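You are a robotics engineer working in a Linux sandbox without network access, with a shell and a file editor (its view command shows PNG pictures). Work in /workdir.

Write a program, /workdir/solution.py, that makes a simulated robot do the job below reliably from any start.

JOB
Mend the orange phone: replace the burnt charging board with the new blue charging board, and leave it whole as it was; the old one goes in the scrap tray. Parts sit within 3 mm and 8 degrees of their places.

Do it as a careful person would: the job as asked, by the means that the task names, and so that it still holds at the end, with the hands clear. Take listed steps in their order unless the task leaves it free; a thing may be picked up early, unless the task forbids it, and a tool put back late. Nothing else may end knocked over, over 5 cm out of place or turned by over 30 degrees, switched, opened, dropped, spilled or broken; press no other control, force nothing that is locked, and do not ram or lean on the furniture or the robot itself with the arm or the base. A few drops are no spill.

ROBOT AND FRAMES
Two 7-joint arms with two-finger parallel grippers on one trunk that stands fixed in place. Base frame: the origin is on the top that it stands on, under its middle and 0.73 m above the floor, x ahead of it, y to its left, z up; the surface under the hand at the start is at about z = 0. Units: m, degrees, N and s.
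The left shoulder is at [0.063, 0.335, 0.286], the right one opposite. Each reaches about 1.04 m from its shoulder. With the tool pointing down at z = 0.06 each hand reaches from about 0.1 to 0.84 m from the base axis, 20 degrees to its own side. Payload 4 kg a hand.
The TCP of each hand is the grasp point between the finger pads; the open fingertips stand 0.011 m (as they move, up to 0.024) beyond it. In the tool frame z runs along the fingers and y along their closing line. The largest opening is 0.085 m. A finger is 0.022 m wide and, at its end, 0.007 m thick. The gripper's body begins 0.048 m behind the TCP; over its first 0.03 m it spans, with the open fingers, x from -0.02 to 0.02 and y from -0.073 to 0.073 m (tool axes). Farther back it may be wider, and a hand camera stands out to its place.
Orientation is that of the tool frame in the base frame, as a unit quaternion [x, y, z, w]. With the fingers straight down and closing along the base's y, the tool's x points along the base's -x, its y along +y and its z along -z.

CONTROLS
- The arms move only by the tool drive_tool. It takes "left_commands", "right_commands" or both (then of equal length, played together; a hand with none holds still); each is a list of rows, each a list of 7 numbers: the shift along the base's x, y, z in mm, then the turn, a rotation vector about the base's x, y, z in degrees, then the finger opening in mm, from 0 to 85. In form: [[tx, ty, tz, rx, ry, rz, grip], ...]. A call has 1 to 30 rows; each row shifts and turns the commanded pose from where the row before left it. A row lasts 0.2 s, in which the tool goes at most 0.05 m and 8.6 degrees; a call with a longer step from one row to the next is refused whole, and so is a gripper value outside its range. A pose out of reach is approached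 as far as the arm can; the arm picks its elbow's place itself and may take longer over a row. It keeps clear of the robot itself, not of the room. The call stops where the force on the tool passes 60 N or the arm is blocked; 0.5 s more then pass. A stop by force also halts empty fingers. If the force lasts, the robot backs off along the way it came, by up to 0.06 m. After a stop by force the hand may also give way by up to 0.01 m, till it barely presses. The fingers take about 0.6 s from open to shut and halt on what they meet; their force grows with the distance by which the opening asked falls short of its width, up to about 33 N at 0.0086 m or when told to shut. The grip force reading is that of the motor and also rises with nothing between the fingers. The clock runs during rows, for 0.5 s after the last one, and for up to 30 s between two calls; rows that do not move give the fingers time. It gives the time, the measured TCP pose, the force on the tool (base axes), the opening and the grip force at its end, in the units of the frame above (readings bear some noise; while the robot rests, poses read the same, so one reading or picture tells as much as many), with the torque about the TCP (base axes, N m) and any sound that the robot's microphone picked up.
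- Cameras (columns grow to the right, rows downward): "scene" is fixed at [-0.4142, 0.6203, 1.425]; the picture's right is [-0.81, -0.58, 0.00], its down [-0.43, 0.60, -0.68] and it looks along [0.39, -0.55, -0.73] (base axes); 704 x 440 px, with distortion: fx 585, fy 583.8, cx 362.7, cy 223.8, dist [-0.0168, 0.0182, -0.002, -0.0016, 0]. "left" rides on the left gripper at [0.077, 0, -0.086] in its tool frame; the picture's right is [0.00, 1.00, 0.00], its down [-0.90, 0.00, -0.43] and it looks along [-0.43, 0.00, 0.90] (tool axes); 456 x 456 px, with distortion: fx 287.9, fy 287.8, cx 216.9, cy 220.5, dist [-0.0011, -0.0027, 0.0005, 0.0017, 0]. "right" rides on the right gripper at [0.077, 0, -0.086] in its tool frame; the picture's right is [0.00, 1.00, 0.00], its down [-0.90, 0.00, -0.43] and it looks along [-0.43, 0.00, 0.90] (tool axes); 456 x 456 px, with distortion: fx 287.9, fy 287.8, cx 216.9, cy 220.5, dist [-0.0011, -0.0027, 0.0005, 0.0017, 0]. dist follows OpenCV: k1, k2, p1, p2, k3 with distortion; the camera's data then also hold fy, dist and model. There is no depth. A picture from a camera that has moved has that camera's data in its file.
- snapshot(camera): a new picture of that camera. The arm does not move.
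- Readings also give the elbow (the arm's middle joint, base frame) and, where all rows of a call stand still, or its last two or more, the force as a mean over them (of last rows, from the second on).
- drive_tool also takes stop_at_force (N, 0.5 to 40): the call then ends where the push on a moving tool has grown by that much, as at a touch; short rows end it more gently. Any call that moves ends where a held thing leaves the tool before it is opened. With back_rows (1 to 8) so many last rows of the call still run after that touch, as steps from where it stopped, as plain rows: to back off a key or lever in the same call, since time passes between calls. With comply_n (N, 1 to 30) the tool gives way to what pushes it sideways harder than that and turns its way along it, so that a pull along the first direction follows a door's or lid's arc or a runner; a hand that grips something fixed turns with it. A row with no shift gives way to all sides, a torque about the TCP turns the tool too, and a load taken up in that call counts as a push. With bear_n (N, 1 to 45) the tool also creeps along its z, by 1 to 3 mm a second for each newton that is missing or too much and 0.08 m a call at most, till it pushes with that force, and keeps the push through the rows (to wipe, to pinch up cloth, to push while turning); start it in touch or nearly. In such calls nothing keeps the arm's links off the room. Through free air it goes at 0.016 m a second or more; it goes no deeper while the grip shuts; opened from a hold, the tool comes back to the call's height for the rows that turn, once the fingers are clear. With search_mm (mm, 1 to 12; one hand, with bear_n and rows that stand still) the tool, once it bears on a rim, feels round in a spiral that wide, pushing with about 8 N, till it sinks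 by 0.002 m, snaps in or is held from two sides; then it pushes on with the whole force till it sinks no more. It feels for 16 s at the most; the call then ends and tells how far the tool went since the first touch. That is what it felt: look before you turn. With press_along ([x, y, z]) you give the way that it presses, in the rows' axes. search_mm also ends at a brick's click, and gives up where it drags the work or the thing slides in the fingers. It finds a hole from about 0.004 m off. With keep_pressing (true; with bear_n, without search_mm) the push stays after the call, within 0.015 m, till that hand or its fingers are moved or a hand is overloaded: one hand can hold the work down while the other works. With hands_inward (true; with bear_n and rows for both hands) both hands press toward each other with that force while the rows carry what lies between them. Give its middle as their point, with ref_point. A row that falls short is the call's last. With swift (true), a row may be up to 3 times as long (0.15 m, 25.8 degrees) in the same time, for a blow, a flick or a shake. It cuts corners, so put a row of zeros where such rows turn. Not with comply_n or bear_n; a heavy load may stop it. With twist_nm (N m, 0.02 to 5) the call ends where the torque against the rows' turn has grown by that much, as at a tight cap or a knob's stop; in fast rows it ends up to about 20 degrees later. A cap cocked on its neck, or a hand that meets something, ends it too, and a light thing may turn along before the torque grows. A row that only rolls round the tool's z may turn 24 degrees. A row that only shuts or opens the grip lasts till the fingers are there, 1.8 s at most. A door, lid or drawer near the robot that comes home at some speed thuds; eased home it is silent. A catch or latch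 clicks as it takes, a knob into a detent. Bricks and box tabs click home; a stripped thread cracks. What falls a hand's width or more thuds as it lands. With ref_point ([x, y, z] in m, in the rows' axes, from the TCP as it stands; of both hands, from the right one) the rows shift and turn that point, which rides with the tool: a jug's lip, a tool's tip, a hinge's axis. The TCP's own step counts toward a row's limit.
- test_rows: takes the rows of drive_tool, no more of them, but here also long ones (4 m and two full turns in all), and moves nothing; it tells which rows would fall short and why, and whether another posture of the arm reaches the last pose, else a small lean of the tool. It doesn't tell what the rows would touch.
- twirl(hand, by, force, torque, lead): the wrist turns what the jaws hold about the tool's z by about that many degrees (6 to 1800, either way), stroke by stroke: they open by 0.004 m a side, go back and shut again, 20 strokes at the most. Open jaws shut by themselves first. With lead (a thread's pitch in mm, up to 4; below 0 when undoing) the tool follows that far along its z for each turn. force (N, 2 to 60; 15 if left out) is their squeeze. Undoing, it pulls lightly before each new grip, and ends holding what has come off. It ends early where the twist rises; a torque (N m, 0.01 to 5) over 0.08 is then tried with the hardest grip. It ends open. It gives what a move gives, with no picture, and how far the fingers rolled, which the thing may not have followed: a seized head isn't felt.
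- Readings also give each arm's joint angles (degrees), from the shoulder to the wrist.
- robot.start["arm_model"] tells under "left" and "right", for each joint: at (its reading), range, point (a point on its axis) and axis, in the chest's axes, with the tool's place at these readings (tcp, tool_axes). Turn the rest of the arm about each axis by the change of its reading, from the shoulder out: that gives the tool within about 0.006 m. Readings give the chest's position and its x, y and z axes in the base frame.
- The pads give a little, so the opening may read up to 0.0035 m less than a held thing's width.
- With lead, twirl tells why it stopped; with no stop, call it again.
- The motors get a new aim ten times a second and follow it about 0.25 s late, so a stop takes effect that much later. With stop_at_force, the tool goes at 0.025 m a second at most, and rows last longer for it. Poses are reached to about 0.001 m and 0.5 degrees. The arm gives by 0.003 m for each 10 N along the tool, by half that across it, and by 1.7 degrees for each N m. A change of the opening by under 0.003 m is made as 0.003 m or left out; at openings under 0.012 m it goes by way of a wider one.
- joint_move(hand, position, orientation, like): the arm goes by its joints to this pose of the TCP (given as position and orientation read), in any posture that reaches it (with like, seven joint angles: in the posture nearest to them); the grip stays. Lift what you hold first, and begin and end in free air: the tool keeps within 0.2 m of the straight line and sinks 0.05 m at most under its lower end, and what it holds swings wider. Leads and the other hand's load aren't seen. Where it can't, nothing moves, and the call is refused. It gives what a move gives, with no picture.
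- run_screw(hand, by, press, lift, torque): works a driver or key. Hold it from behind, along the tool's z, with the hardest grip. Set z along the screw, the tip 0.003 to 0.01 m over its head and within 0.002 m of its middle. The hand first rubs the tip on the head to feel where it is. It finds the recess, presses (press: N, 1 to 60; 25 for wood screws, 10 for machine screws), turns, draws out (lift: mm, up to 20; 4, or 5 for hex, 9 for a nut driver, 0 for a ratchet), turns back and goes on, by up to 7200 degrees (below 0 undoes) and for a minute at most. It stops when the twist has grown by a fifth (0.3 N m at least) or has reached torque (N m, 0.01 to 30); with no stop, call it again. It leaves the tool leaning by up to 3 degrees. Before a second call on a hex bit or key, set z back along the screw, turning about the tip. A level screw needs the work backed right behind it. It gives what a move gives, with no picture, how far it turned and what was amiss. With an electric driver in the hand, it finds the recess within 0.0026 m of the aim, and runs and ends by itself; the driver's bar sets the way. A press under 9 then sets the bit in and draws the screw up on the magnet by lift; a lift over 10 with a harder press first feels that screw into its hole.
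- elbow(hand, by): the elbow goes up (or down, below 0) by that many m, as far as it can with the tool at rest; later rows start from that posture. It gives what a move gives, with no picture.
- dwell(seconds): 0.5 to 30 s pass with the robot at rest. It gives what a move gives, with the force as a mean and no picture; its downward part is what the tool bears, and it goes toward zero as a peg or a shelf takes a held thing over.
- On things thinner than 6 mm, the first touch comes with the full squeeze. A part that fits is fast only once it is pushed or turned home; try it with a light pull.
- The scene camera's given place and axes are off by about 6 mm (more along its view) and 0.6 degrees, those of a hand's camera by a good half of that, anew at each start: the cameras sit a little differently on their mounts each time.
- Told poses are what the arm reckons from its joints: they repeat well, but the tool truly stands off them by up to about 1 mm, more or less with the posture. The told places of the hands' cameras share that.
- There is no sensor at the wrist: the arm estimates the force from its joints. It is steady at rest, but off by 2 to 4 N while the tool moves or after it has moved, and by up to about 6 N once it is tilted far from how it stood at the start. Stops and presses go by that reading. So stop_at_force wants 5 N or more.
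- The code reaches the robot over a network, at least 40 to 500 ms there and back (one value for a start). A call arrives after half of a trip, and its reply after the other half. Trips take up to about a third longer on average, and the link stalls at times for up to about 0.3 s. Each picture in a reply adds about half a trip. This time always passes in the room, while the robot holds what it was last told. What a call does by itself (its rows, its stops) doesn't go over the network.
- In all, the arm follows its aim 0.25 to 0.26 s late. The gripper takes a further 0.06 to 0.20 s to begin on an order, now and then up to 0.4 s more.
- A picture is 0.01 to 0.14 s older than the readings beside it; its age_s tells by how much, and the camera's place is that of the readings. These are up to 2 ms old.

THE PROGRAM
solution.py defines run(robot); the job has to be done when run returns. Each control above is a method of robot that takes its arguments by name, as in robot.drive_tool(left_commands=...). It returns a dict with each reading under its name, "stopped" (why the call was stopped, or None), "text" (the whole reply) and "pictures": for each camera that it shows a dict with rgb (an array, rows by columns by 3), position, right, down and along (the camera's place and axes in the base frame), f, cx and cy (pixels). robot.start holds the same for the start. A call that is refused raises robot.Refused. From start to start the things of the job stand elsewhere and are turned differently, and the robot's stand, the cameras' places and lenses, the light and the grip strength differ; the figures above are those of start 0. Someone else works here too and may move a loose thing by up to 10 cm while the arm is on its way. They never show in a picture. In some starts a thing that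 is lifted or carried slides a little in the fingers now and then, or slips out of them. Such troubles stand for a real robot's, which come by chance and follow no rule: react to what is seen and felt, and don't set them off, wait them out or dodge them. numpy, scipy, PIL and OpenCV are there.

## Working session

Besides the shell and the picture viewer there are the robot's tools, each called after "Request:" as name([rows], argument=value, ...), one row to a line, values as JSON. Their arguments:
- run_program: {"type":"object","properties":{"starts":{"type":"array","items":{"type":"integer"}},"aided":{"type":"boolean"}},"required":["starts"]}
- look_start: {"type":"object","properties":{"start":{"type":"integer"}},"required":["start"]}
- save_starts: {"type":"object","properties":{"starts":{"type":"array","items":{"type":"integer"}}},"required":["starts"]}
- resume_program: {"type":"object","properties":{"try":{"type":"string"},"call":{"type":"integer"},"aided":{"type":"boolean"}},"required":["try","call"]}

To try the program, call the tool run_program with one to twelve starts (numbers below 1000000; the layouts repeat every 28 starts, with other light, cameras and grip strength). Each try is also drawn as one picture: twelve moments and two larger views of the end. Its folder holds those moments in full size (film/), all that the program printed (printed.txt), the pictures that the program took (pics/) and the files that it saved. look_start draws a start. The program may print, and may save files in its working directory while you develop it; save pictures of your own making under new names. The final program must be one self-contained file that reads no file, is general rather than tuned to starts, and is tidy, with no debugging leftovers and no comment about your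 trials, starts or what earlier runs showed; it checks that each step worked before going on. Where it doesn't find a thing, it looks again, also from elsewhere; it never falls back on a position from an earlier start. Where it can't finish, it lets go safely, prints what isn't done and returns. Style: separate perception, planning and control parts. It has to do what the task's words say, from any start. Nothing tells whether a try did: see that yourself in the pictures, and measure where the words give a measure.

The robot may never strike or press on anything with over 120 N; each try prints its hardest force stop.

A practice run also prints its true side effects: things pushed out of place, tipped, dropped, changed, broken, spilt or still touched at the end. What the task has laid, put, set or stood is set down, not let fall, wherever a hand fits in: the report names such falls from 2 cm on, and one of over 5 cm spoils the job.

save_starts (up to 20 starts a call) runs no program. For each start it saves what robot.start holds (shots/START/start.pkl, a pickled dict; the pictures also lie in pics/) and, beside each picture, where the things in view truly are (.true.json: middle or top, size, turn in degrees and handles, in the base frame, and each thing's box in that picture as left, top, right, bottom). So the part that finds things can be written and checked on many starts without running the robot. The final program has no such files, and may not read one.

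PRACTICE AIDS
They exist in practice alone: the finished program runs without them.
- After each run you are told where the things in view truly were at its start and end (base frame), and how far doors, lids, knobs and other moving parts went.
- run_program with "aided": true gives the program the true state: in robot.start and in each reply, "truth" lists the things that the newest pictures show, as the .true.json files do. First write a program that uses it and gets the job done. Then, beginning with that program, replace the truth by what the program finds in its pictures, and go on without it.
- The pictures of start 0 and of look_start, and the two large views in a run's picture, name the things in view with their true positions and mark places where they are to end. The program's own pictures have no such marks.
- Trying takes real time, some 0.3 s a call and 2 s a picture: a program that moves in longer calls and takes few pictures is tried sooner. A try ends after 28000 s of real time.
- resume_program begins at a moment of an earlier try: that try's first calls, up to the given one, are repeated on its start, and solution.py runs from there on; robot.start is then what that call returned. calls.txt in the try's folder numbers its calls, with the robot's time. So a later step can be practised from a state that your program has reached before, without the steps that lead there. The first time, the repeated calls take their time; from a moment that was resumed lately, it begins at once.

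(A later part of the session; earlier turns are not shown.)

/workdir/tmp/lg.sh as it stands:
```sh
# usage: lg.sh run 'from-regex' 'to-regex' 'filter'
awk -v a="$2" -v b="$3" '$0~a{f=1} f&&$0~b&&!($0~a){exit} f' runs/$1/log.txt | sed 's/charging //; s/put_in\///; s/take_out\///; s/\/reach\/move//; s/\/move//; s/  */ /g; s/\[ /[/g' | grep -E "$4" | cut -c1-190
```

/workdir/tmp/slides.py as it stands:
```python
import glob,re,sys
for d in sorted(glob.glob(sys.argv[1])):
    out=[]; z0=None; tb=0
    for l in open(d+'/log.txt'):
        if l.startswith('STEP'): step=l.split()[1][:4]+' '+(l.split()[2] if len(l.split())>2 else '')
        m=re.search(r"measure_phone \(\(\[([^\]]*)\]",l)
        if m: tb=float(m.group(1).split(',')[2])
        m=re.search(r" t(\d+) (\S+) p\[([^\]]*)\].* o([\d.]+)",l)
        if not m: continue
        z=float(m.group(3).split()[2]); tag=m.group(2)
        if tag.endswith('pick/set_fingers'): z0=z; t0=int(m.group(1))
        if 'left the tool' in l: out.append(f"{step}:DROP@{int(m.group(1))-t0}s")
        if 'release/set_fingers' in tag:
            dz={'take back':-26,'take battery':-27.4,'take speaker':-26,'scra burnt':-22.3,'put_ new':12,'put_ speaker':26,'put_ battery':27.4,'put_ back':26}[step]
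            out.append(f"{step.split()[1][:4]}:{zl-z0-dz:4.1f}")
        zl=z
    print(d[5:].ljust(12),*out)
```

Request:
run_program(starts=[43,44,45,46,47,48,49,50,51,52,53,54], aided=true)

```text
start 43: the program ran to its end; ended at 503 s after 251 calls; force stops 0; side effects: none; picture: runs/023_start43/film.png
truly, at the start (base frame, m): new blue charging board middle [0.242, -0.174, 0.018], turned -95.0 degrees; orange back cover middle [0.195, -0.275, 0.034], turned -90.0 degrees; scrap top [0.113, -0.168, 0.004], turned 4.0 degrees; leaflet middle [0.428, -0.127, 0.133], turned -84.0 degrees; green round cell middle [0.242, -0.496, 0.037], turned -90.0 degrees; green round cell middle [0.242, -0.54, 0.037], turned -90.0 degrees; green round cell middle [0.242, -0.584, 0.037], turned -90.0 degrees; green round cell middle [0.198, -0.496, 0.037], turned -90.0 degrees; leaflet middle [0.464, -0.73, 0.133], turned -90.0 degrees; green round cell middle [0.198, -0.54, 0.037], turned -90.0 degrees; green round cell middle [0.198, -0.584, 0.037], turned -90.0 degrees; wooden cell block middle [0.22, -0.54, 0.008], turned -90.0 degrees; perforated heat guard middle [0.42, 0.215, 0.016], turned -90.0 degrees; knurled ring nut middle [0.33, 0.145, 0.014], turned -90.0 degrees; steel barrel middle [0.24, 0.085, 0.037], turned -90.0 degrees; leaflet middle [0.584, 0.34, 0.133], turned -90.0 degrees
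truly, at the end (base frame, m): new blue charging board middle [0.147, -0.275, 0.03], turned -90.0 degrees; speaker module middle [0.165, -0.275, 0.032], turned -90.0 degrees; orange back cover middle [0.225, -0.275, 0.038], turned -90.0 degrees; burnt charging board middle [0.112, -0.169, 0.008], turned -90.0 degrees; scrap top [0.113, -0.168, 0.004], turned 4.0 degrees; white rest block middle [0.242, -0.174, 0.007], turned -95.0 degrees; scrap tray middle [0.113, -0.168, 0.009], turned 4.0 degrees; green round cell middle [0.198, -0.496, 0.037], turned -90.0 degrees; green round cell middle [0.242, -0.496, 0.037], turned -90.0 degrees; leaflet middle [0.428, -0.127, 0.133], turned -84.0 degrees; yellow cell spacer middle [0.065, -0.48, 0.011], turned -90.0 degrees; green round cell middle [0.198, -0.54, 0.037], turned -90.0 degrees; green round cell middle [0.242, -0.54, 0.037], turned -90.0 degrees; wooden cell block middle [0.22, -0.54, 0.008], turned -90.0 degrees; green round cell middle [0.198, -0.584, 0.037], turned -90.0 degrees; green round cell middle [0.242, -0.584, 0.037], turned -90.0 degrees
Trying again: the fingers missed the battery.
Trying again: the fingers missed the battery.
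Trying again: the fingers missed the battery.
Trying again: the hand did not get where it was sent.
Trying again: the back cover does not come up.
Trying again: the back cover does not come up.
Trying again: the back cover does not come up.
Trying again: the back cover does not come up.
Trying again: the back cover does not come up.
Trying again: the back cover does not come up.
Trying again: the back cover does not come up.
Trying again: the back cover does not come up.
Trying again: the back cover does not come up.
Trying again: the back cover does not come up.
Stopped: the back cover does not come up. Not done: put in the back cover.

start 44: the program ran to its end; ended at 398 s after 209 calls; force stops 0; side effects: none; picture: runs/023_start44/film.png
truly, at the start (base frame, m): new blue charging board middle [0.276, -0.17, 0.018], turned -67.0 degrees; orange back cover middle [0.195, -0.275, 0.034], turned -90.0 degrees; scrap top [0.265, -0.065, 0.004], turned -90.0 degrees; leaflet middle [0.464, -0.73, 0.133], turned -90.0 degrees; leaflet middle [0.432, -0.128, 0.133], turned -88.0 degrees; green round cell middle [0.242, -0.584, 0.037], turned -90.0 degrees; green round cell middle [0.242, -0.54, 0.037], turned -90.0 degrees; green round cell middle [0.242, -0.496, 0.037], turned -90.0 degrees; wooden cell block middle [0.22, -0.54, 0.008], turned -90.0 degrees; scrap tray middle [0.265, -0.065, 0.009], turned -90.0 degrees; steel barrel middle [0.24, 0.085, 0.037], turned -90.0 degrees; white rest block middle [0.276, -0.17, 0.007], turned -67.0 degrees; brass nozzle middle [0.42, 0.13, 0.019], turned -90.0 degrees; knurled ring nut middle [0.33, 0.145, 0.014], turned -90.0 degrees; mica sleeve middle [0.24, 0.155, 0.025], turned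 -90.0 degrees; perforated heat guard middle [0.42, 0.215, 0.016], turned -90.0 degrees
truly, at the end (base frame, m): orange back cover middle [0.195, -0.275, 0.034], turned -90.0 degrees; burnt charging board middle [0.265, -0.066, 0.008], turned -90.0 degrees; scrap top [0.265, -0.065, 0.004], turned -90.0 degrees; white rest block middle [0.276, -0.17, 0.007], turned -67.0 degrees; green round cell middle [0.198, -0.496, 0.037], turned -90.0 degrees; green round cell middle [0.242, -0.496, 0.037], turned -90.0 degrees; scrap tray middle [0.265, -0.065, 0.009], turned -90.0 degrees; leaflet middle [0.432, -0.128, 0.133], turned -88.0 degrees; yellow cell spacer middle [0.065, -0.48, 0.011], turned -90.0 degrees; green round cell middle [0.198, -0.54, 0.037], turned -90.0 degrees; green round cell middle [0.242, -0.54, 0.037], turned -90.0 degrees; wooden cell block middle [0.22, -0.54, 0.008], turned -90.0 degrees; green round cell middle [0.198, -0.584, 0.037], turned -90.0 degrees; green round cell middle [0.242, -0.584, 0.037], turned -90.0 degrees; leaflet middle [0.464, -0.73, 0.133], turned -90.0 degrees; black bottom cap middle [0.065, -0.595, 0.009], turned -90.0 degrees
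The phone is mended.

start 45: the program ran to its end; ended at 466 s after 267 calls; force stops 0; side effects: none; picture: runs/023_start45/film.png
truly, at the start (base frame, m): new blue charging board middle [0.194, -0.165, 0.018], turned -83.0 degrees; orange back cover middle [0.195, -0.275, 0.034], turned -90.0 degrees; scrap top [0.265, -0.065, 0.004], turned -90.0 degrees; leaflet middle [0.464, -0.73, 0.133], turned -90.0 degrees; leaflet middle [0.492, -0.179, 0.133], turned -89.0 degrees; green round cell middle [0.242, -0.584, 0.037], turned -90.0 degrees; green round cell middle [0.242, -0.54, 0.037], turned -90.0 degrees; green round cell middle [0.242, -0.496, 0.037], turned -90.0 degrees; brass nozzle middle [0.42, 0.13, 0.019], turned -90.0 degrees; green round cell middle [0.198, -0.584, 0.037], turned -90.0 degrees; wooden cell block middle [0.22, -0.54, 0.008], turned -90.0 degrees; green round cell middle [0.198, -0.496, 0.037], turned -90.0 degrees; knurled ring nut middle [0.33, 0.145, 0.014], turned -90.0 degrees; perforated heat guard middle [0.42, 0.215, 0.016], turned -90.0 degrees; scrap tray middle [0.265, -0.065, 0.009], turned -90.0 degrees; steel barrel middle [0.24, 0.085, 0.037], turned -90.0 degrees
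truly, at the end (base frame, m): new blue charging board middle [0.147, -0.275, 0.03], turned -90.0 degrees; thick battery pack middle [0.17, -0.213, 0.011], turned -96.0 degrees; speaker module middle [0.164, -0.275, 0.032], turned -90.0 degrees; orange back cover middle [0.148, -0.092, 0.008], turned -89.0 degrees; burnt charging board middle [0.266, -0.064, 0.008], turned -89.0 degrees; scrap top [0.265, -0.065, 0.004], turned -90.0 degrees; white rest block middle [0.195, -0.161, 0.007], turned -84.0 degrees; scrap tray middle [0.265, -0.065, 0.009], turned -90.0 degrees; green round cell middle [0.198, -0.496, 0.037], turned -90.0 degrees; leaflet middle [0.492, -0.179, 0.133], turned -89.0 degrees; green round cell middle [0.242, -0.496, 0.037], turned -90.0 degrees; steel barrel middle [0.24, 0.085, 0.037], turned -90.0 degrees; yellow cell spacer middle [0.065, -0.48, 0.011], turned -90.0 degrees; green round cell middle [0.198, -0.54, 0.037], turned -90.0 degrees; green round cell middle [0.242, -0.54, 0.037], turned -90.0 degrees; green round cell middle [0.242, -0.584, 0.037], turned -90.0 degrees
Trying again: the fingers missed the battery.
Trying again: the battery slipped out of the fingers.
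Trying again: a finger met something beside the battery.
Trying again: a finger met something beside the battery.
Trying again: a finger met something beside the battery.
Trying again: a finger met something beside the battery.
Trying again: a finger met something beside the battery.
Trying again: a finger met something beside the battery.
Trying again: a finger met something beside the battery.
Trying again: a finger met something beside the battery.
Trying again: a finger met something beside the battery.
Trying again: a finger met something beside the battery.
Stopped: a finger met something beside the battery. Not done: put in the battery; put in the back cover.

start 46: the program ran to its end; ended at 413 s after 232 calls; force stops 0; side effects: none; picture: runs/023_start46/film.png
truly, at the start (base frame, m): new blue charging board middle [0.242, -0.17, 0.018], turned -102.0 degrees; orange back cover middle [0.195, -0.275, 0.034], turned -90.0 degrees; scrap top [0.265, -0.065, 0.004], turned -90.0 degrees; leaflet middle [0.536, -0.155, 0.133], turned -96.0 degrees; steel barrel middle [0.24, 0.085, 0.037], turned -90.0 degrees; brass nozzle middle [0.42, 0.13, 0.019], turned -90.0 degrees; scrap tray middle [0.265, -0.065, 0.009], turned -90.0 degrees; knurled ring nut middle [0.33, 0.145, 0.014], turned -90.0 degrees; mica sleeve middle [0.24, 0.155, 0.025], turned -90.0 degrees; white rest block middle [0.242, -0.17, 0.007], turned -102.0 degrees; perforated heat guard middle [0.42, 0.215, 0.016], turned -90.0 degrees; leaflet middle [0.464, -0.73, 0.133], turned -90.0 degrees; orange insulating ring middle [0.33, 0.225, 0.004], turned -90.0 degrees; ceramic heating core middle [0.24, 0.225, 0.032], turned -90.0 degrees; green round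 cell middle [0.242, -0.54, 0.037], turned -90.0 degrees; green round cell middle [0.242, -0.584, 0.037], turned -90.0 degrees
truly, at the end (base frame, m): orange back cover middle [0.195, -0.275, 0.034], turned -90.0 degrees; white rest block middle [0.242, -0.17, 0.007], turned -101.0 degrees; green round cell middle [0.198, -0.496, 0.037], turned -90.0 degrees; green round cell middle [0.242, -0.496, 0.037], turned -90.0 degrees; yellow cell spacer middle [0.065, -0.48, 0.011], turned -90.0 degrees; green round cell middle [0.198, -0.54, 0.037], turned -90.0 degrees; green round cell middle [0.242, -0.54, 0.037], turned -90.0 degrees; wooden cell block middle [0.22, -0.54, 0.008], turned -90.0 degrees; green round cell middle [0.198, -0.584, 0.037], turned -90.0 degrees; green round cell middle [0.242, -0.584, 0.037], turned -90.0 degrees; leaflet middle [0.536, -0.155, 0.133], turned -96.0 degrees; leaflet middle [0.464, -0.73, 0.133], turned -90.0 degrees; black bottom cap middle [0.065, -0.595, 0.009], turned -90.0 degrees
Trying again: the fingers missed the speaker module.
Trying again: the fingers missed the speaker module.
The phone is mended.

start 47: the program ran to its end; ended at 405 s after 221 calls; force stops 0; side effects: none; picture: runs/023_start47/film.png
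truly, at the start (base frame, m): new blue charging board middle [0.19, -0.16, 0.018], turned -91.0 degrees; orange back cover middle [0.195, -0.275, 0.034], turned -90.0 degrees; scrap top [0.265, -0.065, 0.004], turned -90.0 degrees; leaflet middle [0.465, -0.171, 0.133], turned -94.0 degrees; scrap tray middle [0.265, -0.065, 0.009], turned -90.0 degrees; steel barrel middle [0.24, 0.085, 0.037], turned -90.0 degrees; brass nozzle middle [0.42, 0.13, 0.019], turned -90.0 degrees; knurled ring nut middle [0.33, 0.145, 0.014], turned -90.0 degrees; white rest block middle [0.19, -0.16, 0.007], turned -91.0 degrees; green round cell middle [0.242, -0.496, 0.037], turned -90.0 degrees; green round cell middle [0.242, -0.54, 0.037], turned -90.0 degrees; green round cell middle [0.242, -0.584, 0.037], turned -90.0 degrees; mica sleeve middle [0.24, 0.155, 0.025], turned -90.0 degrees; green round cell middle [0.198, -0.496, 0.037], turned -90.0 degrees; green round cell middle [0.198, -0.54, 0.037], turned -90.0 degrees; leaflet middle [0.464, -0.73, 0.133], turned -90.0 degrees
truly, at the end (base frame, m): orange back cover middle [0.195, -0.275, 0.034], turned -90.0 degrees; burnt charging board middle [0.267, -0.064, 0.008], turned -90.0 degrees; scrap top [0.265, -0.065, 0.004], turned -90.0 degrees; white rest block middle [0.19, -0.16, 0.007], turned -91.0 degrees; green round cell middle [0.198, -0.496, 0.037], turned -90.0 degrees; green round cell middle [0.242, -0.496, 0.037], turned -90.0 degrees; scrap tray middle [0.265, -0.065, 0.009], turned -90.0 degrees; yellow cell spacer middle [0.065, -0.48, 0.011], turned -90.0 degrees; leaflet middle [0.465, -0.171, 0.133], turned -94.0 degrees; green round cell middle [0.198, -0.54, 0.037], turned -90.0 degrees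; green round cell middle [0.242, -0.54, 0.037], turned -90.0 degrees; wooden cell block middle [0.22, -0.54, 0.008], turned -90.0 degrees; green round cell middle [0.198, -0.584, 0.037], turned -90.0 degrees; green round cell middle [0.242, -0.584, 0.037], turned -90.0 degrees; leaflet middle [0.464, -0.73, 0.133], turned -90.0 degrees; black bottom cap middle [0.065, -0.595, 0.009], turned -90.0 degrees
Trying again: the fingers missed the battery.
The phone is mended.

start 48: the program ran to its end; ended at 426 s after 218 calls; force stops 0; side effects: none; picture: runs/023_start48/film.png
truly, at the start (base frame, m): new blue charging board middle [0.228, -0.14, 0.018], turned -74.0 degrees; orange back cover middle [0.195, -0.275, 0.034], turned -90.0 degrees; scrap top [0.322, -0.159, 0.004], turned -104.0 degrees; leaflet middle [0.541, -0.162, 0.133], turned -90.0 degrees; scrap tray middle [0.322, -0.159, 0.009], turned -104.0 degrees; leaflet middle [0.464, -0.73, 0.133], turned -90.0 degrees; steel barrel middle [0.24, 0.085, 0.037], turned -90.0 degrees; white rest block middle [0.228, -0.14, 0.007], turned -74.0 degrees; brass nozzle middle [0.42, 0.13, 0.019], turned -90.0 degrees; green round cell middle [0.242, -0.496, 0.037], turned -90.0 degrees; green round cell middle [0.242, -0.54, 0.037], turned -90.0 degrees; knurled ring nut middle [0.33, 0.145, 0.014], turned -90.0 degrees; green round cell middle [0.242, -0.584, 0.037], turned -90.0 degrees; mica sleeve middle [0.24, 0.155, 0.025], turned -90.0 degrees; green round cell middle [0.198, -0.496, 0.037], turned -90.0 degrees; wooden cell block middle [0.22, -0.54, 0.008], turned -90.0 degrees
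truly, at the end (base frame, m): orange back cover middle [0.195, -0.275, 0.034], turned -90.0 degrees; burnt charging board middle [0.322, -0.159, 0.008], turned -90.0 degrees; white rest block middle [0.228, -0.14, 0.007], turned -74.0 degrees; scrap tray middle [0.322, -0.159, 0.009], turned -104.0 degrees; green round cell middle [0.198, -0.496, 0.037], turned -90.0 degrees; green round cell middle [0.242, -0.496, 0.037], turned -90.0 degrees; yellow cell spacer middle [0.065, -0.48, 0.011], turned -90.0 degrees; green round cell middle [0.198, -0.54, 0.037], turned -90.0 degrees; green round cell middle [0.242, -0.54, 0.037], turned -90.0 degrees; wooden cell block middle [0.22, -0.54, 0.008], turned -90.0 degrees; green round cell middle [0.198, -0.584, 0.037], turned -90.0 degrees; green round cell middle [0.242, -0.584, 0.037], turned -90.0 degrees; leaflet middle [0.541, -0.162, 0.133], turned -90.0 degrees; leaflet middle [0.464, -0.73, 0.133], turned -90.0 degrees; black bottom cap middle [0.065, -0.595, 0.009], turned -90.0 degrees; steel barrel middle [0.24, 0.085, 0.037], turned -90.0 degrees
Trying again: the fingers missed the speaker module.
The phone is mended.

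start 49: the program ran to its end; ended at 566 s after 326 calls; force stops 0; side effects: none; picture: runs/023_start49/film.png
truly, at the start (base frame, m): new blue charging board middle [0.24, -0.142, 0.018], turned -80.0 degrees; orange back cover middle [0.195, -0.275, 0.034], turned -90.0 degrees; scrap top [0.14, -0.16, 0.004], turned 64.0 degrees; leaflet middle [0.509, -0.144, 0.133], turned -100.0 degrees; leaflet middle [0.464, -0.73, 0.133], turned -90.0 degrees; green round cell middle [0.242, -0.584, 0.037], turned -90.0 degrees; green round cell middle [0.242, -0.54, 0.037], turned -90.0 degrees; green round cell middle [0.242, -0.496, 0.037], turned -90.0 degrees; green round cell middle [0.198, -0.54, 0.037], turned -90.0 degrees; brass nozzle middle [0.42, 0.13, 0.019], turned -90.0 degrees; green round cell middle [0.198, -0.496, 0.037], turned -90.0 degrees; wooden cell block middle [0.22, -0.54, 0.008], turned -90.0 degrees; knurled ring nut middle [0.33, 0.145, 0.014], turned -90.0 degrees; perforated heat guard middle [0.42, 0.215, 0.016], turned -90.0 degrees; steel barrel middle [0.24, 0.085, 0.037], turned -90.0 degrees; white rest block middle [0.24, -0.142, 0.007], turned -80.0 degrees
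truly, at the end (base frame, m): orange back cover middle [0.195, -0.275, 0.034], turned -90.0 degrees; burnt charging board middle [0.139, -0.16, 0.008], turned -89.0 degrees; scrap top [0.14, -0.16, 0.004], turned 64.0 degrees; scrap tray middle [0.14, -0.16, 0.009], turned 64.0 degrees; white rest block middle [0.24, -0.142, 0.007], turned -80.0 degrees; green round cell middle [0.198, -0.496, 0.037], turned -90.0 degrees; green round cell middle [0.242, -0.496, 0.037], turned -90.0 degrees; yellow cell spacer middle [0.065, -0.48, 0.011], turned -90.0 degrees; green round cell middle [0.198, -0.54, 0.037], turned -90.0 degrees; green round cell middle [0.242, -0.54, 0.037], turned -90.0 degrees; wooden cell block middle [0.22, -0.54, 0.008], turned -90.0 degrees; green round cell middle [0.198, -0.584, 0.037], turned -90.0 degrees; green round cell middle [0.242, -0.584, 0.037], turned -90.0 degrees; leaflet middle [0.509, -0.144, 0.133], turned -100.0 degrees; leaflet middle [0.464, -0.73, 0.133], turned -90.0 degrees; black bottom cap middle [0.065, -0.595, 0.009], turned -90.0 degrees
Trying again: the fingers missed the speaker module.
Trying again: the battery does not go into its place.
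Trying again: the battery does not go into its place.
The phone is mended.

start 50: the program ran to its end; ended at 509 s after 221 calls; force stops 0; side effects: none; picture: runs/023_start50/film.png
truly, at the start (base frame, m): new blue charging board middle [0.228, -0.171, 0.018], turned -101.0 degrees; orange back cover middle [0.195, -0.275, 0.034], turned -90.0 degrees; scrap top [0.265, -0.065, 0.004], turned -90.0 degrees; leaflet middle [0.448, -0.136, 0.133], turned -83.0 degrees; green round cell middle [0.242, -0.496, 0.037], turned -90.0 degrees; green round cell middle [0.242, -0.54, 0.037], turned -90.0 degrees; green round cell middle [0.242, -0.584, 0.037], turned -90.0 degrees; leaflet middle [0.464, -0.73, 0.133], turned -90.0 degrees; green round cell middle [0.198, -0.496, 0.037], turned -90.0 degrees; green round cell middle [0.198, -0.54, 0.037], turned -90.0 degrees; wooden cell block middle [0.22, -0.54, 0.008], turned -90.0 degrees; scrap tray middle [0.265, -0.065, 0.009], turned -90.0 degrees; steel barrel middle [0.24, 0.085, 0.037], turned -90.0 degrees; brass nozzle middle [0.42, 0.13, 0.019], turned -90.0 degrees; knurled ring nut middle [0.33, 0.145, 0.014], turned -90.0 degrees; white rest block middle [0.228, -0.171, 0.007], turned -101.0 degrees
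truly, at the end (base frame, m): orange back cover middle [0.195, -0.275, 0.034], turned -90.0 degrees; burnt charging board middle [0.265, -0.066, 0.008], turned -90.0 degrees; scrap top [0.265, -0.065, 0.004], turned -90.0 degrees; white rest block middle [0.228, -0.171, 0.007], turned -101.0 degrees; green round cell middle [0.198, -0.496, 0.037], turned -90.0 degrees; green round cell middle [0.242, -0.496, 0.037], turned -90.0 degrees; scrap tray middle [0.265, -0.065, 0.009], turned -90.0 degrees; yellow cell spacer middle [0.065, -0.48, 0.011], turned -90.0 degrees; leaflet middle [0.448, -0.136, 0.133], turned -83.0 degrees; green round cell middle [0.198, -0.54, 0.037], turned -90.0 degrees; green round cell middle [0.242, -0.54, 0.037], turned -90.0 degrees; wooden cell block middle [0.22, -0.54, 0.008], turned -90.0 degrees; green round cell middle [0.198, -0.584, 0.037], turned -90.0 degrees; green round cell middle [0.242, -0.584, 0.037], turned -90.0 degrees; leaflet middle [0.464, -0.73, 0.133], turned -90.0 degrees; black bottom cap middle [0.065, -0.595, 0.009], turned -90.0 degrees
Trying again: the fingers missed the speaker module.
The phone is mended.

start 51: the program ran to its end; ended at 677 s after 400 calls; force stops 0; side effects: none; picture: runs/023_start51/film.png
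truly, at the start (base frame, m): new blue charging board middle [0.184, -0.148, 0.018], turned -81.0 degrees; orange back cover middle [0.195, -0.275, 0.034], turned -90.0 degrees; scrap top [0.265, -0.065, 0.004], turned -90.0 degrees; leaflet middle [0.504, -0.137, 0.133], turned -87.0 degrees; green round cell middle [0.242, -0.496, 0.037], turned -90.0 degrees; green round cell middle [0.242, -0.54, 0.037], turned -90.0 degrees; green round cell middle [0.198, -0.496, 0.037], turned -90.0 degrees; scrap tray middle [0.265, -0.065, 0.009], turned -90.0 degrees; brass nozzle middle [0.42, 0.13, 0.019], turned -90.0 degrees; green round cell middle [0.198, -0.54, 0.037], turned -90.0 degrees; green round cell middle [0.242, -0.584, 0.037], turned -90.0 degrees; wooden cell block middle [0.22, -0.54, 0.008], turned -90.0 degrees; steel barrel middle [0.24, 0.085, 0.037], turned -90.0 degrees; green round cell middle [0.198, -0.584, 0.037], turned -90.0 degrees; knurled ring nut middle [0.33, 0.145, 0.014], turned -90.0 degrees; white rest block middle [0.184, -0.148, 0.007], turned -81.0 degrees
truly, at the end (base frame, m): orange back cover middle [0.195, -0.275, 0.034], turned -90.0 degrees; burnt charging board middle [0.266, -0.065, 0.008], turned -90.0 degrees; scrap top [0.265, -0.065, 0.004], turned -90.0 degrees; white rest block middle [0.184, -0.148, 0.007], turned -81.0 degrees; green round cell middle [0.198, -0.496, 0.037], turned -90.0 degrees; green round cell middle [0.242, -0.496, 0.037], turned -90.0 degrees; scrap tray middle [0.265, -0.065, 0.009], turned -90.0 degrees; yellow cell spacer middle [0.065, -0.48, 0.011], turned -90.0 degrees; green round cell middle [0.198, -0.54, 0.037], turned -90.0 degrees; green round cell middle [0.242, -0.54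, 0.037], turned -90.0 degrees; wooden cell block middle [0.22, -0.54, 0.008], turned -90.0 degrees; green round cell middle [0.198, -0.584, 0.037], turned -90.0 degrees; green round cell middle [0.242, -0.584, 0.037], turned -90.0 degrees; leaflet middle [0.504, -0.137, 0.133], turned -87.0 degrees; leaflet middle [0.464, -0.73, 0.133], turned -90.0 degrees; black bottom cap middle [0.065, -0.595, 0.009], turned -90.0 degrees
Trying again: the fingers missed the battery.
Trying again: the fingers missed the battery.
Trying again: the fingers missed the battery.
Trying again: the fingers missed the battery.
Trying again: the fingers missed the battery.
Trying again: the fingers missed the battery.
Trying again: the fingers missed the battery.
Trying again: the fingers missed the battery.
Trying again: the fingers missed the speaker module.
Trying again: the battery slipped out of the fingers.
Trying again: the battery does not go into its place.
The phone is mended.

start 52: the program ran to its end; ended at 1079 s after 519 calls; force stops 0; side effects: none; picture: runs/023_start52/film.png
truly, at the start (base frame, m): new blue charging board middle [0.252, -0.172, 0.018], turned -97.0 degrees; orange back cover middle [0.195, -0.275, 0.034], turned -90.0 degrees; scrap top [0.127, -0.156, 0.004], turned 97.0 degrees; leaflet middle [0.512, -0.154, 0.133], turned -98.0 degrees; green round cell middle [0.242, -0.496, 0.037], turned -90.0 degrees; green round cell middle [0.242, -0.54, 0.037], turned -90.0 degrees; green round cell middle [0.198, -0.496, 0.037], turned -90.0 degrees; green round cell middle [0.242, -0.584, 0.037], turned -90.0 degrees; steel barrel middle [0.24, 0.085, 0.037], turned -90.0 degrees; green round cell middle [0.198, -0.54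, 0.037], turned -90.0 degrees; white rest block middle [0.252, -0.172, 0.007], turned -97.0 degrees; brass nozzle middle [0.42, 0.13, 0.019], turned -90.0 degrees; green round cell middle [0.198, -0.584, 0.037], turned -90.0 degrees; wooden cell block middle [0.22, -0.54, 0.008], turned -90.0 degrees; knurled ring nut middle [0.33, 0.145, 0.014], turned -90.0 degrees; leaflet middle [0.464, -0.73, 0.133], turned -90.0 degrees
truly, at the end (base frame, m): orange back cover middle [0.195, -0.275, 0.034], turned -90.0 degrees; burnt charging board middle [0.127, -0.157, 0.008], turned -90.0 degrees; scrap top [0.127, -0.156, 0.004], turned 97.0 degrees; white rest block middle [0.252, -0.172, 0.007], turned -97.0 degrees; scrap tray middle [0.127, -0.156, 0.009], turned 97.0 degrees; green round cell middle [0.198, -0.496, 0.037], turned -90.0 degrees; green round cell middle [0.242, -0.496, 0.037], turned -90.0 degrees; yellow cell spacer middle [0.065, -0.48, 0.011], turned -90.0 degrees; green round cell middle [0.198, -0.54, 0.037], turned -90.0 degrees; green round cell middle [0.242, -0.54, 0.037], turned -90.0 degrees; wooden cell block middle [0.22, -0.54, 0.008], turned -90.0 degrees; green round cell middle [0.198, -0.584, 0.037], turned -90.0 degrees; green round cell middle [0.242, -0.584, 0.037], turned -90.0 degrees; leaflet middle [0.512, -0.154, 0.133], turned -98.0 degrees; leaflet middle [0.464, -0.73, 0.133], turned -90.0 degrees; black bottom cap middle [0.065, -0.595, 0.009], turned -90.0 degrees
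Trying again: the fingers missed the battery.
Trying again: the fingers missed the battery.
Trying again: the fingers missed the battery.
Trying again: the fingers missed the battery.
Trying again: the fingers missed the battery.
Trying again: the fingers missed the battery.
Trying again: the fingers missed the speaker module.
Trying again: the fingers missed the speaker module.
Trying again: the battery does not go into its place.
Trying again: the battery does not go into its place.
Trying again: the battery does not go into its place.
Trying again: the battery does not go into its place.
The phone is mended.

start 53: the program ran to its end; ended at 426 s after 245 calls; force stops 0; side effects: none; picture: runs/023_start53/film.png
truly, at the start (base frame, m): new blue charging board middle [0.246, -0.132, 0.018], turned -73.0 degrees; orange back cover middle [0.195, -0.275, 0.034], turned -90.0 degrees; scrap top [0.126, -0.172, 0.004], turned 14.0 degrees; leaflet middle [0.514, -0.129, 0.133], turned -103.0 degrees; steel barrel middle [0.24, 0.085, 0.037], turned -90.0 degrees; brass nozzle middle [0.42, 0.13, 0.019], turned -90.0 degrees; leaflet middle [0.464, -0.73, 0.133], turned -90.0 degrees; knurled ring nut middle [0.33, 0.145, 0.014], turned -90.0 degrees; white rest block middle [0.246, -0.132, 0.007], turned -73.0 degrees; mica sleeve middle [0.24, 0.155, 0.025], turned -90.0 degrees; green round cell middle [0.242, -0.54, 0.037], turned -90.0 degrees; green round cell middle [0.242, -0.496, 0.037], turned -90.0 degrees; green round cell middle [0.242, -0.584, 0.037], turned -90.0 degrees; perforated heat guard middle [0.42, 0.215, 0.016], turned -90.0 degrees; orange insulating ring middle [0.33, 0.225, 0.004], turned -90.0 degrees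; green round cell middle [0.198, -0.54, 0.037], turned -90.0 degrees
truly, at the end (base frame, m): orange back cover middle [0.195, -0.275, 0.034], turned -90.0 degrees; burnt charging board middle [0.126, -0.172, 0.008], turned -90.0 degrees; scrap top [0.126, -0.172, 0.004], turned 14.0 degrees; scrap tray middle [0.126, -0.172, 0.009], turned 14.0 degrees; white rest block middle [0.246, -0.132, 0.007], turned -73.0 degrees; green round cell middle [0.198, -0.496, 0.037], turned -90.0 degrees; green round cell middle [0.242, -0.496, 0.037], turned -90.0 degrees; yellow cell spacer middle [0.065, -0.48, 0.011], turned -90.0 degrees; green round cell middle [0.198, -0.54, 0.037], turned -90.0 degrees; green round cell middle [0.242, -0.54, 0.037], turned -90.0 degrees; wooden cell block middle [0.22, -0.54, 0.008], turned -90.0 degrees; green round cell middle [0.198, -0.584, 0.037], turned -90.0 degrees; green round cell middle [0.242, -0.584, 0.037], turned -90.0 degrees; leaflet middle [0.514, -0.129, 0.133], turned -103.0 degrees; leaflet middle [0.464, -0.73, 0.133], turned -90.0 degrees; black bottom cap middle [0.065, -0.595, 0.009], turned -90.0 degrees
Trying again: the fingers missed the battery.
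Trying again: the fingers missed the battery.
Trying again: the fingers missed the battery.
The phone is mended.

start 54: the program ran to its end; ended at 391 s after 220 calls; force stops 0; side effects: none; picture: runs/023_start54/film.png
truly, at the start (base frame, m): new blue charging board middle [0.248, -0.178, 0.018], turned -88.0 degrees; orange back cover middle [0.195, -0.275, 0.034], turned -90.0 degrees; scrap top [0.265, -0.065, 0.004], turned -90.0 degrees; leaflet middle [0.531, -0.138, 0.133], turned -77.0 degrees; leaflet middle [0.464, -0.73, 0.133], turned -90.0 degrees; green round cell middle [0.242, -0.496, 0.037], turned -90.0 degrees; green round cell middle [0.242, -0.54, 0.037], turned -90.0 degrees; green round cell middle [0.242, -0.584, 0.037], turned -90.0 degrees; brass nozzle middle [0.42, 0.13, 0.019], turned -90.0 degrees; green round cell middle [0.198, -0.496, 0.037], turned -90.0 degrees; green round cell middle [0.198, -0.54, 0.037], turned -90.0 degrees; green round cell middle [0.198, -0.584, 0.037], turned -90.0 degrees; wooden cell block middle [0.22, -0.54, 0.008], turned -90.0 degrees; perforated heat guard middle [0.42, 0.215, 0.016], turned -90.0 degrees; knurled ring nut middle [0.33, 0.145, 0.014], turned -90.0 degrees; scrap tray middle [0.265, -0.065, 0.009], turned -90.0 degrees
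truly, at the end (base frame, m): orange back cover middle [0.195, -0.275, 0.034], turned -90.0 degrees; white rest block middle [0.248, -0.178, 0.007], turned -88.0 degrees; green round cell middle [0.198, -0.496, 0.037], turned -90.0 degrees; green round cell middle [0.242, -0.496, 0.037], turned -90.0 degrees; yellow cell spacer middle [0.065, -0.48, 0.011], turned -90.0 degrees; green round cell middle [0.198, -0.54, 0.037], turned -90.0 degrees; green round cell middle [0.242, -0.54, 0.037], turned -90.0 degrees; wooden cell block middle [0.22, -0.54, 0.008], turned -90.0 degrees; green round cell middle [0.198, -0.584, 0.037], turned -90.0 degrees; green round cell middle [0.242, -0.584, 0.037], turned -90.0 degrees; leaflet middle [0.531, -0.138, 0.133], turned -77.0 degrees; leaflet middle [0.464, -0.73, 0.133], turned -90.0 degrees; black bottom cap middle [0.065, -0.595, 0.009], turned -90.0 degrees; steel barrel middle [0.24, 0.085, 0.037], turned -90.0 degrees
Trying again: the fingers missed the battery.
The phone is mended.
```

```bash
cd /workdir && python tmp/slides.py 'runs/02[23]_*'; grep -c "insert/lift" runs/02[23]_*/log.txt | grep -v ":0"
```

```text
runs/023_start43/log.txt:1
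runs/023_start49/log.txt:12
runs/023_start51/log.txt:9
runs/023_start52/log.txt:24
Traceback (most recent call last):
  File "/workdir/tmp/slides.py", line 15, in <module>
    out.append(f"{step.split()[1][:4]}:{zl-z0-dz:4.1f}")
                                        ~~^~~
TypeError: unsupported operand type(s) for -: 'float' and 'NoneType'
```

```bash
cd /workdir && sed -i 's/if tag.endswith(.pick\/set_fingers.)/if "pick\/set_fingers" in tag/' tmp/slides.py && python tmp/slides.py 'runs/02[23]_*'; for s in 43 51 52; do sh tmp/lg.sh 023_start$s "STEP take_out batt" "STEP scrap" "pick/lower|pick/set_f|STEP" | sed 's/fetch.pick.//; s/.rest//' | head -12; done;  sh tmp/lg.sh 023_start52 "STEP put_in batt" "STEP put_in back" "lower|pick/set_f|hold \(|inspect \(" | head -24
```

```text
022_start29  back: 1.8 batt: 0.3 spea: 0.1 burn:-0.1 new: 0.9 spea: 0.9 batt: 0.5 back: 1.3
023_start43  back:-0.3 batt:-0.2 spea:-0.2 burn: 1.0 new: 1.6 spea: 1.9 batt: 1.6 back:11.0
023_start44  back:-0.0 batt: 0.1 spea:-0.1 burn:-0.7 new: 1.2 spea: 2.2 batt: 1.8 back: 1.3
023_start45  back:-0.2 batt:-0.2 spea: 0.1 burn: 0.5 new: 1.3 spea: 1.1 put_ battery:DROP@6s
023_start46  back:-0.1 batt: 0.2 spea:-1.0 burn: 0.2 new: 1.2 spea: 1.8 batt: 1.7 back: 1.4
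023_start47  back: 0.0 batt: 0.2 spea: 0.4 burn:-0.8 new: 1.1 spea: 1.4 batt: 1.7 back: 1.3
023_start48  back: 0.0 batt:-0.3 spea: 0.1 burn:-0.0 new: 1.2 spea: 1.3 batt: 1.4 back: 1.2
023_start49  back:-0.2 batt: 0.2 spea:-0.1 burn: 0.7 new: 1.1 spea: 1.4 batt:-27.1 batt:-27.0 batt: 1.0 back: 1.4
023_start50  back: 0.0 batt:-0.1 spea:-1.1 burn: 0.0 new: 0.4 spea: 2.0 batt: 1.0 back: 1.0
023_start51  back: 0.2 batt: 0.4 spea:-0.2 burn:-0.0 new: 1.3 spea: 1.4 put_ battery:DROP@3s batt:-27.2 batt: 1.4 back: 1.4
023_start52  back:-0.3 batt: 0.4 spea: 0.3 burn: 1.2 new: 1.1 spea: 1.8 batt:-27.1 batt:-27.1 batt:-27.0 batt:-27.3 batt: 1.5 back: 1.1
023_start53  back: 0.1 batt: 4.1 spea:-0.2 burn: 0.3 new: 1.4 spea: 1.4 batt: 1.3 back: 1.4
023_start54  back:-0.2 batt: 0.4 spea: 0.2 burn: 0.2 new: 1.3 spea: 2.2 batt: 1.4 back: 1.3
STEP take_out battery
 50 t111 lower p[209.8 -275. 50.4] h-0.3 F[-0.3 0.8 1.2] o52.0 
 51 t113 set_fingers p[209.7 -275.1 51.1] h-0.3 F[0.3 1. 1.6] o47.6 
 52 t114 set_fingers p[209.7 -275.1 51. ] h-0.3 F[0.2 0.5 1.5] o52.4 
 62 t137 lower p[210.1 -275.1 50.2] h-0.3 F[-0.4 1.3 0.3] o52.4 
 63 t138 set_fingers p[210.2 -274.9 50.6] h-0.2 F[-0.4 1. 0.9] o48.0 
 64 t140 set_fingers p[210.2 -274.9 50.6] h-0.2 F[-0.2 1. 0.1] o52.0 
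 74 t162 lower p[209.4 -275.2 50.2] h-0.2 F[0.3 0.3 -0.1] o52.0 
 75 t164 set_fingers p[209.6 -274.9 50.9] h-0.2 F[0.4 1.8 0. ] o47.6 
 76 t166 set_fingers p[209.6 -274.9 50. ] h-0.2 F[0.8 0.8 -0.1] o52.4 
 87 t189 lower p[209.8 -274.9 50.7] h-0.2 F[0.9 2.1 0.8] o52.4 
 88 t190 set_fingers p[209.9 -275.5 52.5] h-0.2 F[0.2 2. 3.4] o42.0 
STEP take_out battery
 50 t96 lower p[210. -274.8 50.1] h0.2 F[-0.4 -0.7 2.1] o52.0 
 51 t98 set_fingers p[210. -275.1 50.4] h0.2 F[-0.9 -0.8 3.3] o48.4 
 52 t99 set_fingers p[210. -275.1 50.4] h0.2 F[-0.6 -0.2 1.9] o52.0 
 62 t117 lower p[210.3 -274.6 50.6] h0.2 F[-1.6 -0.1 1.7] o52.0 
 63 t118 set_fingers p[210.2 -275.3 50.9] h0.2 F[-3.5 -2.5 1.3] o47.6 
 64 t120 set_fingers p[210.4 -275. 50.8] h0.2 F[-0.5 -0.5 0.5] o52.4 
 74 t138 lower p[210.8 -275. 50.1] h0.5 F[-0.9 -0.2 1.4] o52.4 
 75 t139 set_fingers p[210.9 -275.3 50.3] h0.5 F[-1.2 0.9 1.4] o48.8 
 76 t140 set_fingers p[211. -275. 50.] h0.5 F[-1.1 0.9 1.2] o52.4 
 87 t160 lower p[210.6 -274.8 51. ] h0.1 F[-0.8 -0.2 1.2] o52.4 
 88 t161 set_fingers p[210.6 -275.3 51.2] h0.1 F[-1.2 0.1 1.6] o47.2 
STEP take_out battery
 50 t117 lower p[209.1 -275.2 50. ] h-0.6 F[-0.4 -1.3 -0.2] o52.1 
 51 t119 set_fingers p[209.3 -275.3 50.3] h0.0 F[-1.2 -1.5 1.1] o48.0 
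 52 t121 set_fingers p[209.3 -275.2 50.2] h0.0 F[-1.3 -1.4 0.7] o52.1 
 62 t144 lower p[209.1 -275.6 49.8] h-0.5 F[0.4 -0.2 0.5] o52.1 
 63 t145 set_fingers p[209.2 -275.6 50.1] h-0.5 F[0.5 -0.5 0.9] o48.5 
 64 t147 set_fingers p[209.2 -275.6 50.1] h-0.5 F[0.5 -0.3 0.2] o52.3 
 74 t169 lower p[209.5 -274.7 49.6] h-0.2 F[-0.6 -1.1 0.7] o52.3 
 75 t171 set_fingers p[209.7 -275.2 50.1] h-0.2 F[-0.8 -1.1 0.9] o48.5 
 76 t173 set_fingers p[209.7 -275.2 50.1] h-0.2 F[-0.6 -0.8 0.3] o52.1 
 86 t195 lower p[209.3 -275.8 49.7] h-0.3 F[0. -1.3 0.6] o52.1 
 87 t197 set_fingers p[209.2 -275.2 50.2] h-0.3 F[0.4 -0.2 0.4] o48.0 
 >> inspect ('battery', ([300.1 , -38.95, -0.49, -90.2 , 0.07, -0. ]), 'seat', ([90.16, 236.59, -27. , -90.07, 0.12, 0.02]))
 261 t568 pick/lower p[299.8 -38.6 22.6] h-90.2 F[-0.2 0. 1.1] o52.1 
 262 t570 pick/set_fingers/rest p[299.9 -38.8 22.9] h-90.2 F[-0.5 0. 1.1] o42.0 
 >> measure_hold ('battery', ([-0.01, 0.08, 0.77, -0.03, 0.32, 0.05]))
 269 t587 insert/lower p[209.4 -275.4 52. ] h-0.1 F[0.2 -0.7 0.1] o42.0 stopped in row 8 F 
 >> measure_hold ('battery', ([0. , 0.09, 0.68, -0.06, 0.15, 0.07]))
 275 t597 insert/lower p[209. -275.7 52.2] h-0.1 F[0.6 -0.3 0.8] o42.0 stopped in row 9 F 
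 >> measure_hold ('battery', ([-0.03, 0.12, 0.74, -0.06, 0.3 , 0.06]))
 281 t607 insert/lower p[209.8 -275.9 52. ] h-0.1 F[0.2 -0.7 1. ] o42.0 stopped in row 8 F 
 >> measure_hold ('battery', ([0.04, 0.1 , 0.78, -0.03, 0.23, 0.13]))
 287 t618 insert/lower p[207.4 -274.8 52.2] h-0.1 F[0.6 0.2 1.1] o42.0 stopped in row 8 F 
 >> measure_hold ('battery', ([-0.03, 0.1 , 0.69, -0.04, 0.26, 0.08]))
 293 t628 insert/lower p[208.7 -277.2 55. ] h-0.2 F[-0.6 0. 1. ] o42.0 stopped in row 7 F 
 >> measure_hold ('battery', ([0.01, 0.13, 0.73, -0.06, 0.23, 0.11]))
 299 t638 insert/lower p[209.2 -275.1 52. ] h-0.2 F[0.6 -0.8 1.4] o42.0 stopped in row 8 F 
 304 t655 put_aside/set_down/lower p[285.1 -82.9 25.4] h0.3 F[-0.4 -0.5 0.2] o42.0 
 305 t657 put_aside/set_down/lower p[284.9 -82.7 23.2] h0.3 F[-0.3 -0.3 2. ] o42.0 stopped in row 5 F 
 >> inspect ('battery', ([285.18, -83.24, -0.63, 0.25, 0.06, 0. ]), 'seat', ([75.34, 192.26, -27.19, 0.38, 0.04, 0.05]))
 314 t674 pick/lower p[285. -83.8 22.5] h0.2 F[0. -0.5 1.1] o52.1 
 315 t676 pick/set_fingers/rest p[285.1 -83.8 22.5] h0.2 F[-0.4 -0.6 1.4] o42.0 
 >> measure_hold ('battery', ([0.04, 0.09, 0.96, -0.03, -0.05, -0.21]))
 322 t692 insert/lower p[208.9 -275.6 52. ] h-0.2 F[0.4 -0.4 0.8] o42.0 stopped in row 7 F 
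 >> measure_hold ('battery', ([0.04, 0.1 , 0.97, -0.05, -0.03, -0.16]))
 328 t702 insert/lower p[208.6 -275.6 52. ] h-0.2 F[-0.5 -0.1 0.5] o42.0 stopped in row 7 F 
```

```bash
cd /workdir && sh tmp/lg.sh 023_start43 "STEP put_in back" "STEP xx" "." | head -44;  sh tmp/lg.sh 023_start45 "STEP put_in batt" "STEP xx" "lower|lift|carry|pick/set_f|hold \(|inspect \(|FAIL" | head -14
```

```text
STEP put_in back cover
 221 t451 locate/inspect p[151. -36.3 100.9] h-0.3 F[1.1 0.5 -0.1] o82.0 
 VIEW 55 call 222 locate/inspect
 223 t453 locate/inspect p[151. -71.7 75.7] h-0.3 F[0.4 1.4 1.3] o82.0 
 VIEW 56 call 224 locate/inspect
 merit 0.98 1.00 inspect
 >> inspect ('back cover', ([150.07, -72.32, -0.29, -0.11, -0.11, -0.02]), 'seat', ([-45.15, 202.66, -25.99, 0.03, -0.15, 0.04]))
 225 t456 pick/descend p[151. -70.8 45.1] h-0.3 F[0.7 0.9 1.8] o67.2 
 226 t458 pick/descend p[150.8 -72.9 39.3] h0.1 F[-0.1 0.1 1.8] o67.2 
 227 t461 pick/lower p[150.7 -72.5 21.1] h0.1 F[0.9 2.1 0.5] o67.2 
 228 t463 pick/set_fingers/rest p[150.8 -72.5 21.2] h0.1 F[0.6 1.9 0.8] o56.0 
 229 t467 pick/lift p[150.1 -72.7 69.4] h0.1 F[1.4 0.5 -1.3] o56.0 
 230 t471 insert/carry p[196.4 -274. 69.2] h-0.6 F[1.3 0.7 0.3] o56.0 
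 VIEW 57 call 231 insert/measure_hold
 >> measure_hold ('back cover', ([-0.82, 0. , 0.63, -0. , 0. , 0. ]))
 232 t474 insert/descend p[196.5 -274.1 63.1] h-0.6 F[0.6 1.6 0.8] o56.0 
 233 t475 insert/descend p[195.6 -275.6 59.4] h0.0 F[-0.1 0.8 1.7] o56.0 
 234 t476 insert/descend p[195.8 -275.5 59.2] h-0.0 F[0.2 1.5 6.3] o56.0 
 235 t478 insert/descend p[196.1 -275.7 57.8] h0.1 F[1.3 2.8 9.9] o56.0 
 !! FAIL put_in the hand did not get where it was sent
 236 t480 put_aside/lift p[195. -274.1 61.1] h-0.0 F[0.9 0.7 0.2] o56.0 
 !! FAIL put_aside the back cover does not come up
 237 t482 put_aside/lift p[194.8 -274.4 69.4] h-0.0 F[1.1 0.8 -1.5] o56.0 
 !! FAIL put_aside the back cover does not come up
 238 t483 put_aside/lift p[194.8 -274.4 69.3] h-0.0 F[0.9 0.6 -1.4] o56.0 
 !! FAIL put_aside the back cover does not come up
 239 t484 put_aside/lift p[194.8 -274.4 69.3] h-0.0 F[0.8 0.8 -1.6] o56.0 
 !! FAIL put_aside the back cover does not come up
 240 t486 put_aside/lift p[194.8 -274.4 69.3] h-0.0 F[0.8 0.9 -1.5] o56.0 
 !! FAIL put_aside the back cover does not come up
 241 t487 put_aside/lift p[194.8 -274.4 69.3] h-0.0 F[1. 0.8 -1.5] o56.0 
 !! FAIL put_aside the back cover does not come up
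 242 t488 put_aside/lift p[194.8 -274.4 69.3] h-0.0 F[0.8 0.9 -1.6] o56.0 
 !! FAIL put_aside the back cover does not come up
 243 t490 put_aside/lift p[194.8 -274.4 69.3] h-0.0 F[0.9 0.8 -1.3] o56.0 
 !! FAIL put_aside the back cover does not come up
 244 t491 put_aside/lift p[194.8 -274.4 69.3] h-0.0 F[1. 0.7 -1.6] o56.0 
 !! FAIL put_aside the back cover does not come up
 245 t492 put_aside/lift p[194.8 -274.4 69.3] h-0.0 F[0.9 0.5 -1.3] o56.0 
 !! FAIL put_aside the back cover does not come up
 246 t494 put_aside/lift p[194.8 -274.4 69.3] h-0.0 F[1. 0.8 -1.4] o56.0 
 !! FAIL put_aside the back cover does not come up
 247 t495 withdraw/put_aside/lift p[194.8 -274.4 69.3] h-0.0 F[1.2 0.8 -1.5] o56.0 
 !! FAIL put_aside the back cover does not come up
 >> inspect ('battery', ([127.95, -178.78, -0.07, -0.43, 0.04, 0.01]), 'seat', ([-81.94, 96.25, -27.49, -0.43, -0.05, 0.03]))
 174 t323 pick/lower p[127.9 -178.1 23.5] h-0.6 F[0.9 -0.7 -1.4] o51.5 
 175 t325 pick/set_fingers/rest p[128.1 -178. 23.8] h-0.2 F[0.2 -0.7 -1.9] o41.8 
 176 t329 pick/lift p[127.9 -178.2 69.7] h-0.2 F[0.5 -0.4 -1.8] o41.8 
 177 t331 insert/carry p[187.2 -247.2 68.5] h-0.2 F[-0.2 0.5 -1.2] o0.0 stopped in row 7 (left hand): the held thing left the tool; the commanded pose is now the measured one 
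 178 t332 insert/carry/check_hold/rest p[187.2 -247.1 68.4] h-0.2 F[-0.4 0.4 -1. ] o0.0 
 !! FAIL put_in the battery slipped out of the fingers
 >> inspect ('battery', ([170.15, -213.88, 5.77, -5.59, -0.9 , -14.86]), 'seat', ([-39.76, 61.14, -21.61, -5.6 , -0.99, -14.82]))
 186 t344 pick/lower p[170.7 -208.3 32.6] h-5.4 F[-0.1 -0.1 0.3] o52.4 stopped in row 9 F 
 !! FAIL put_in a finger met something beside the battery
 >> inspect ('battery', ([170.39, -214.03, 6.1 , -5.7 , -1.05, -14.85]), 'seat', ([-39.52, 60.99, -21.27, -5.71, -1.14, -14.82]))
 194 t356 pick/lower p[170.9 -208.1 32.4] h-5.9 F[0.3 -0.9 1.9] o52.4 stopped in row 9 F 
 !! FAIL put_in a finger met something beside the battery
 >> inspect ('battery', ([170.49, -214.05, 5.88, -5.69, -1. , -14.97]), 'seat', ([-39.42, 60.97, -21.5 , -5.69, -1.09, -14.94]))
```

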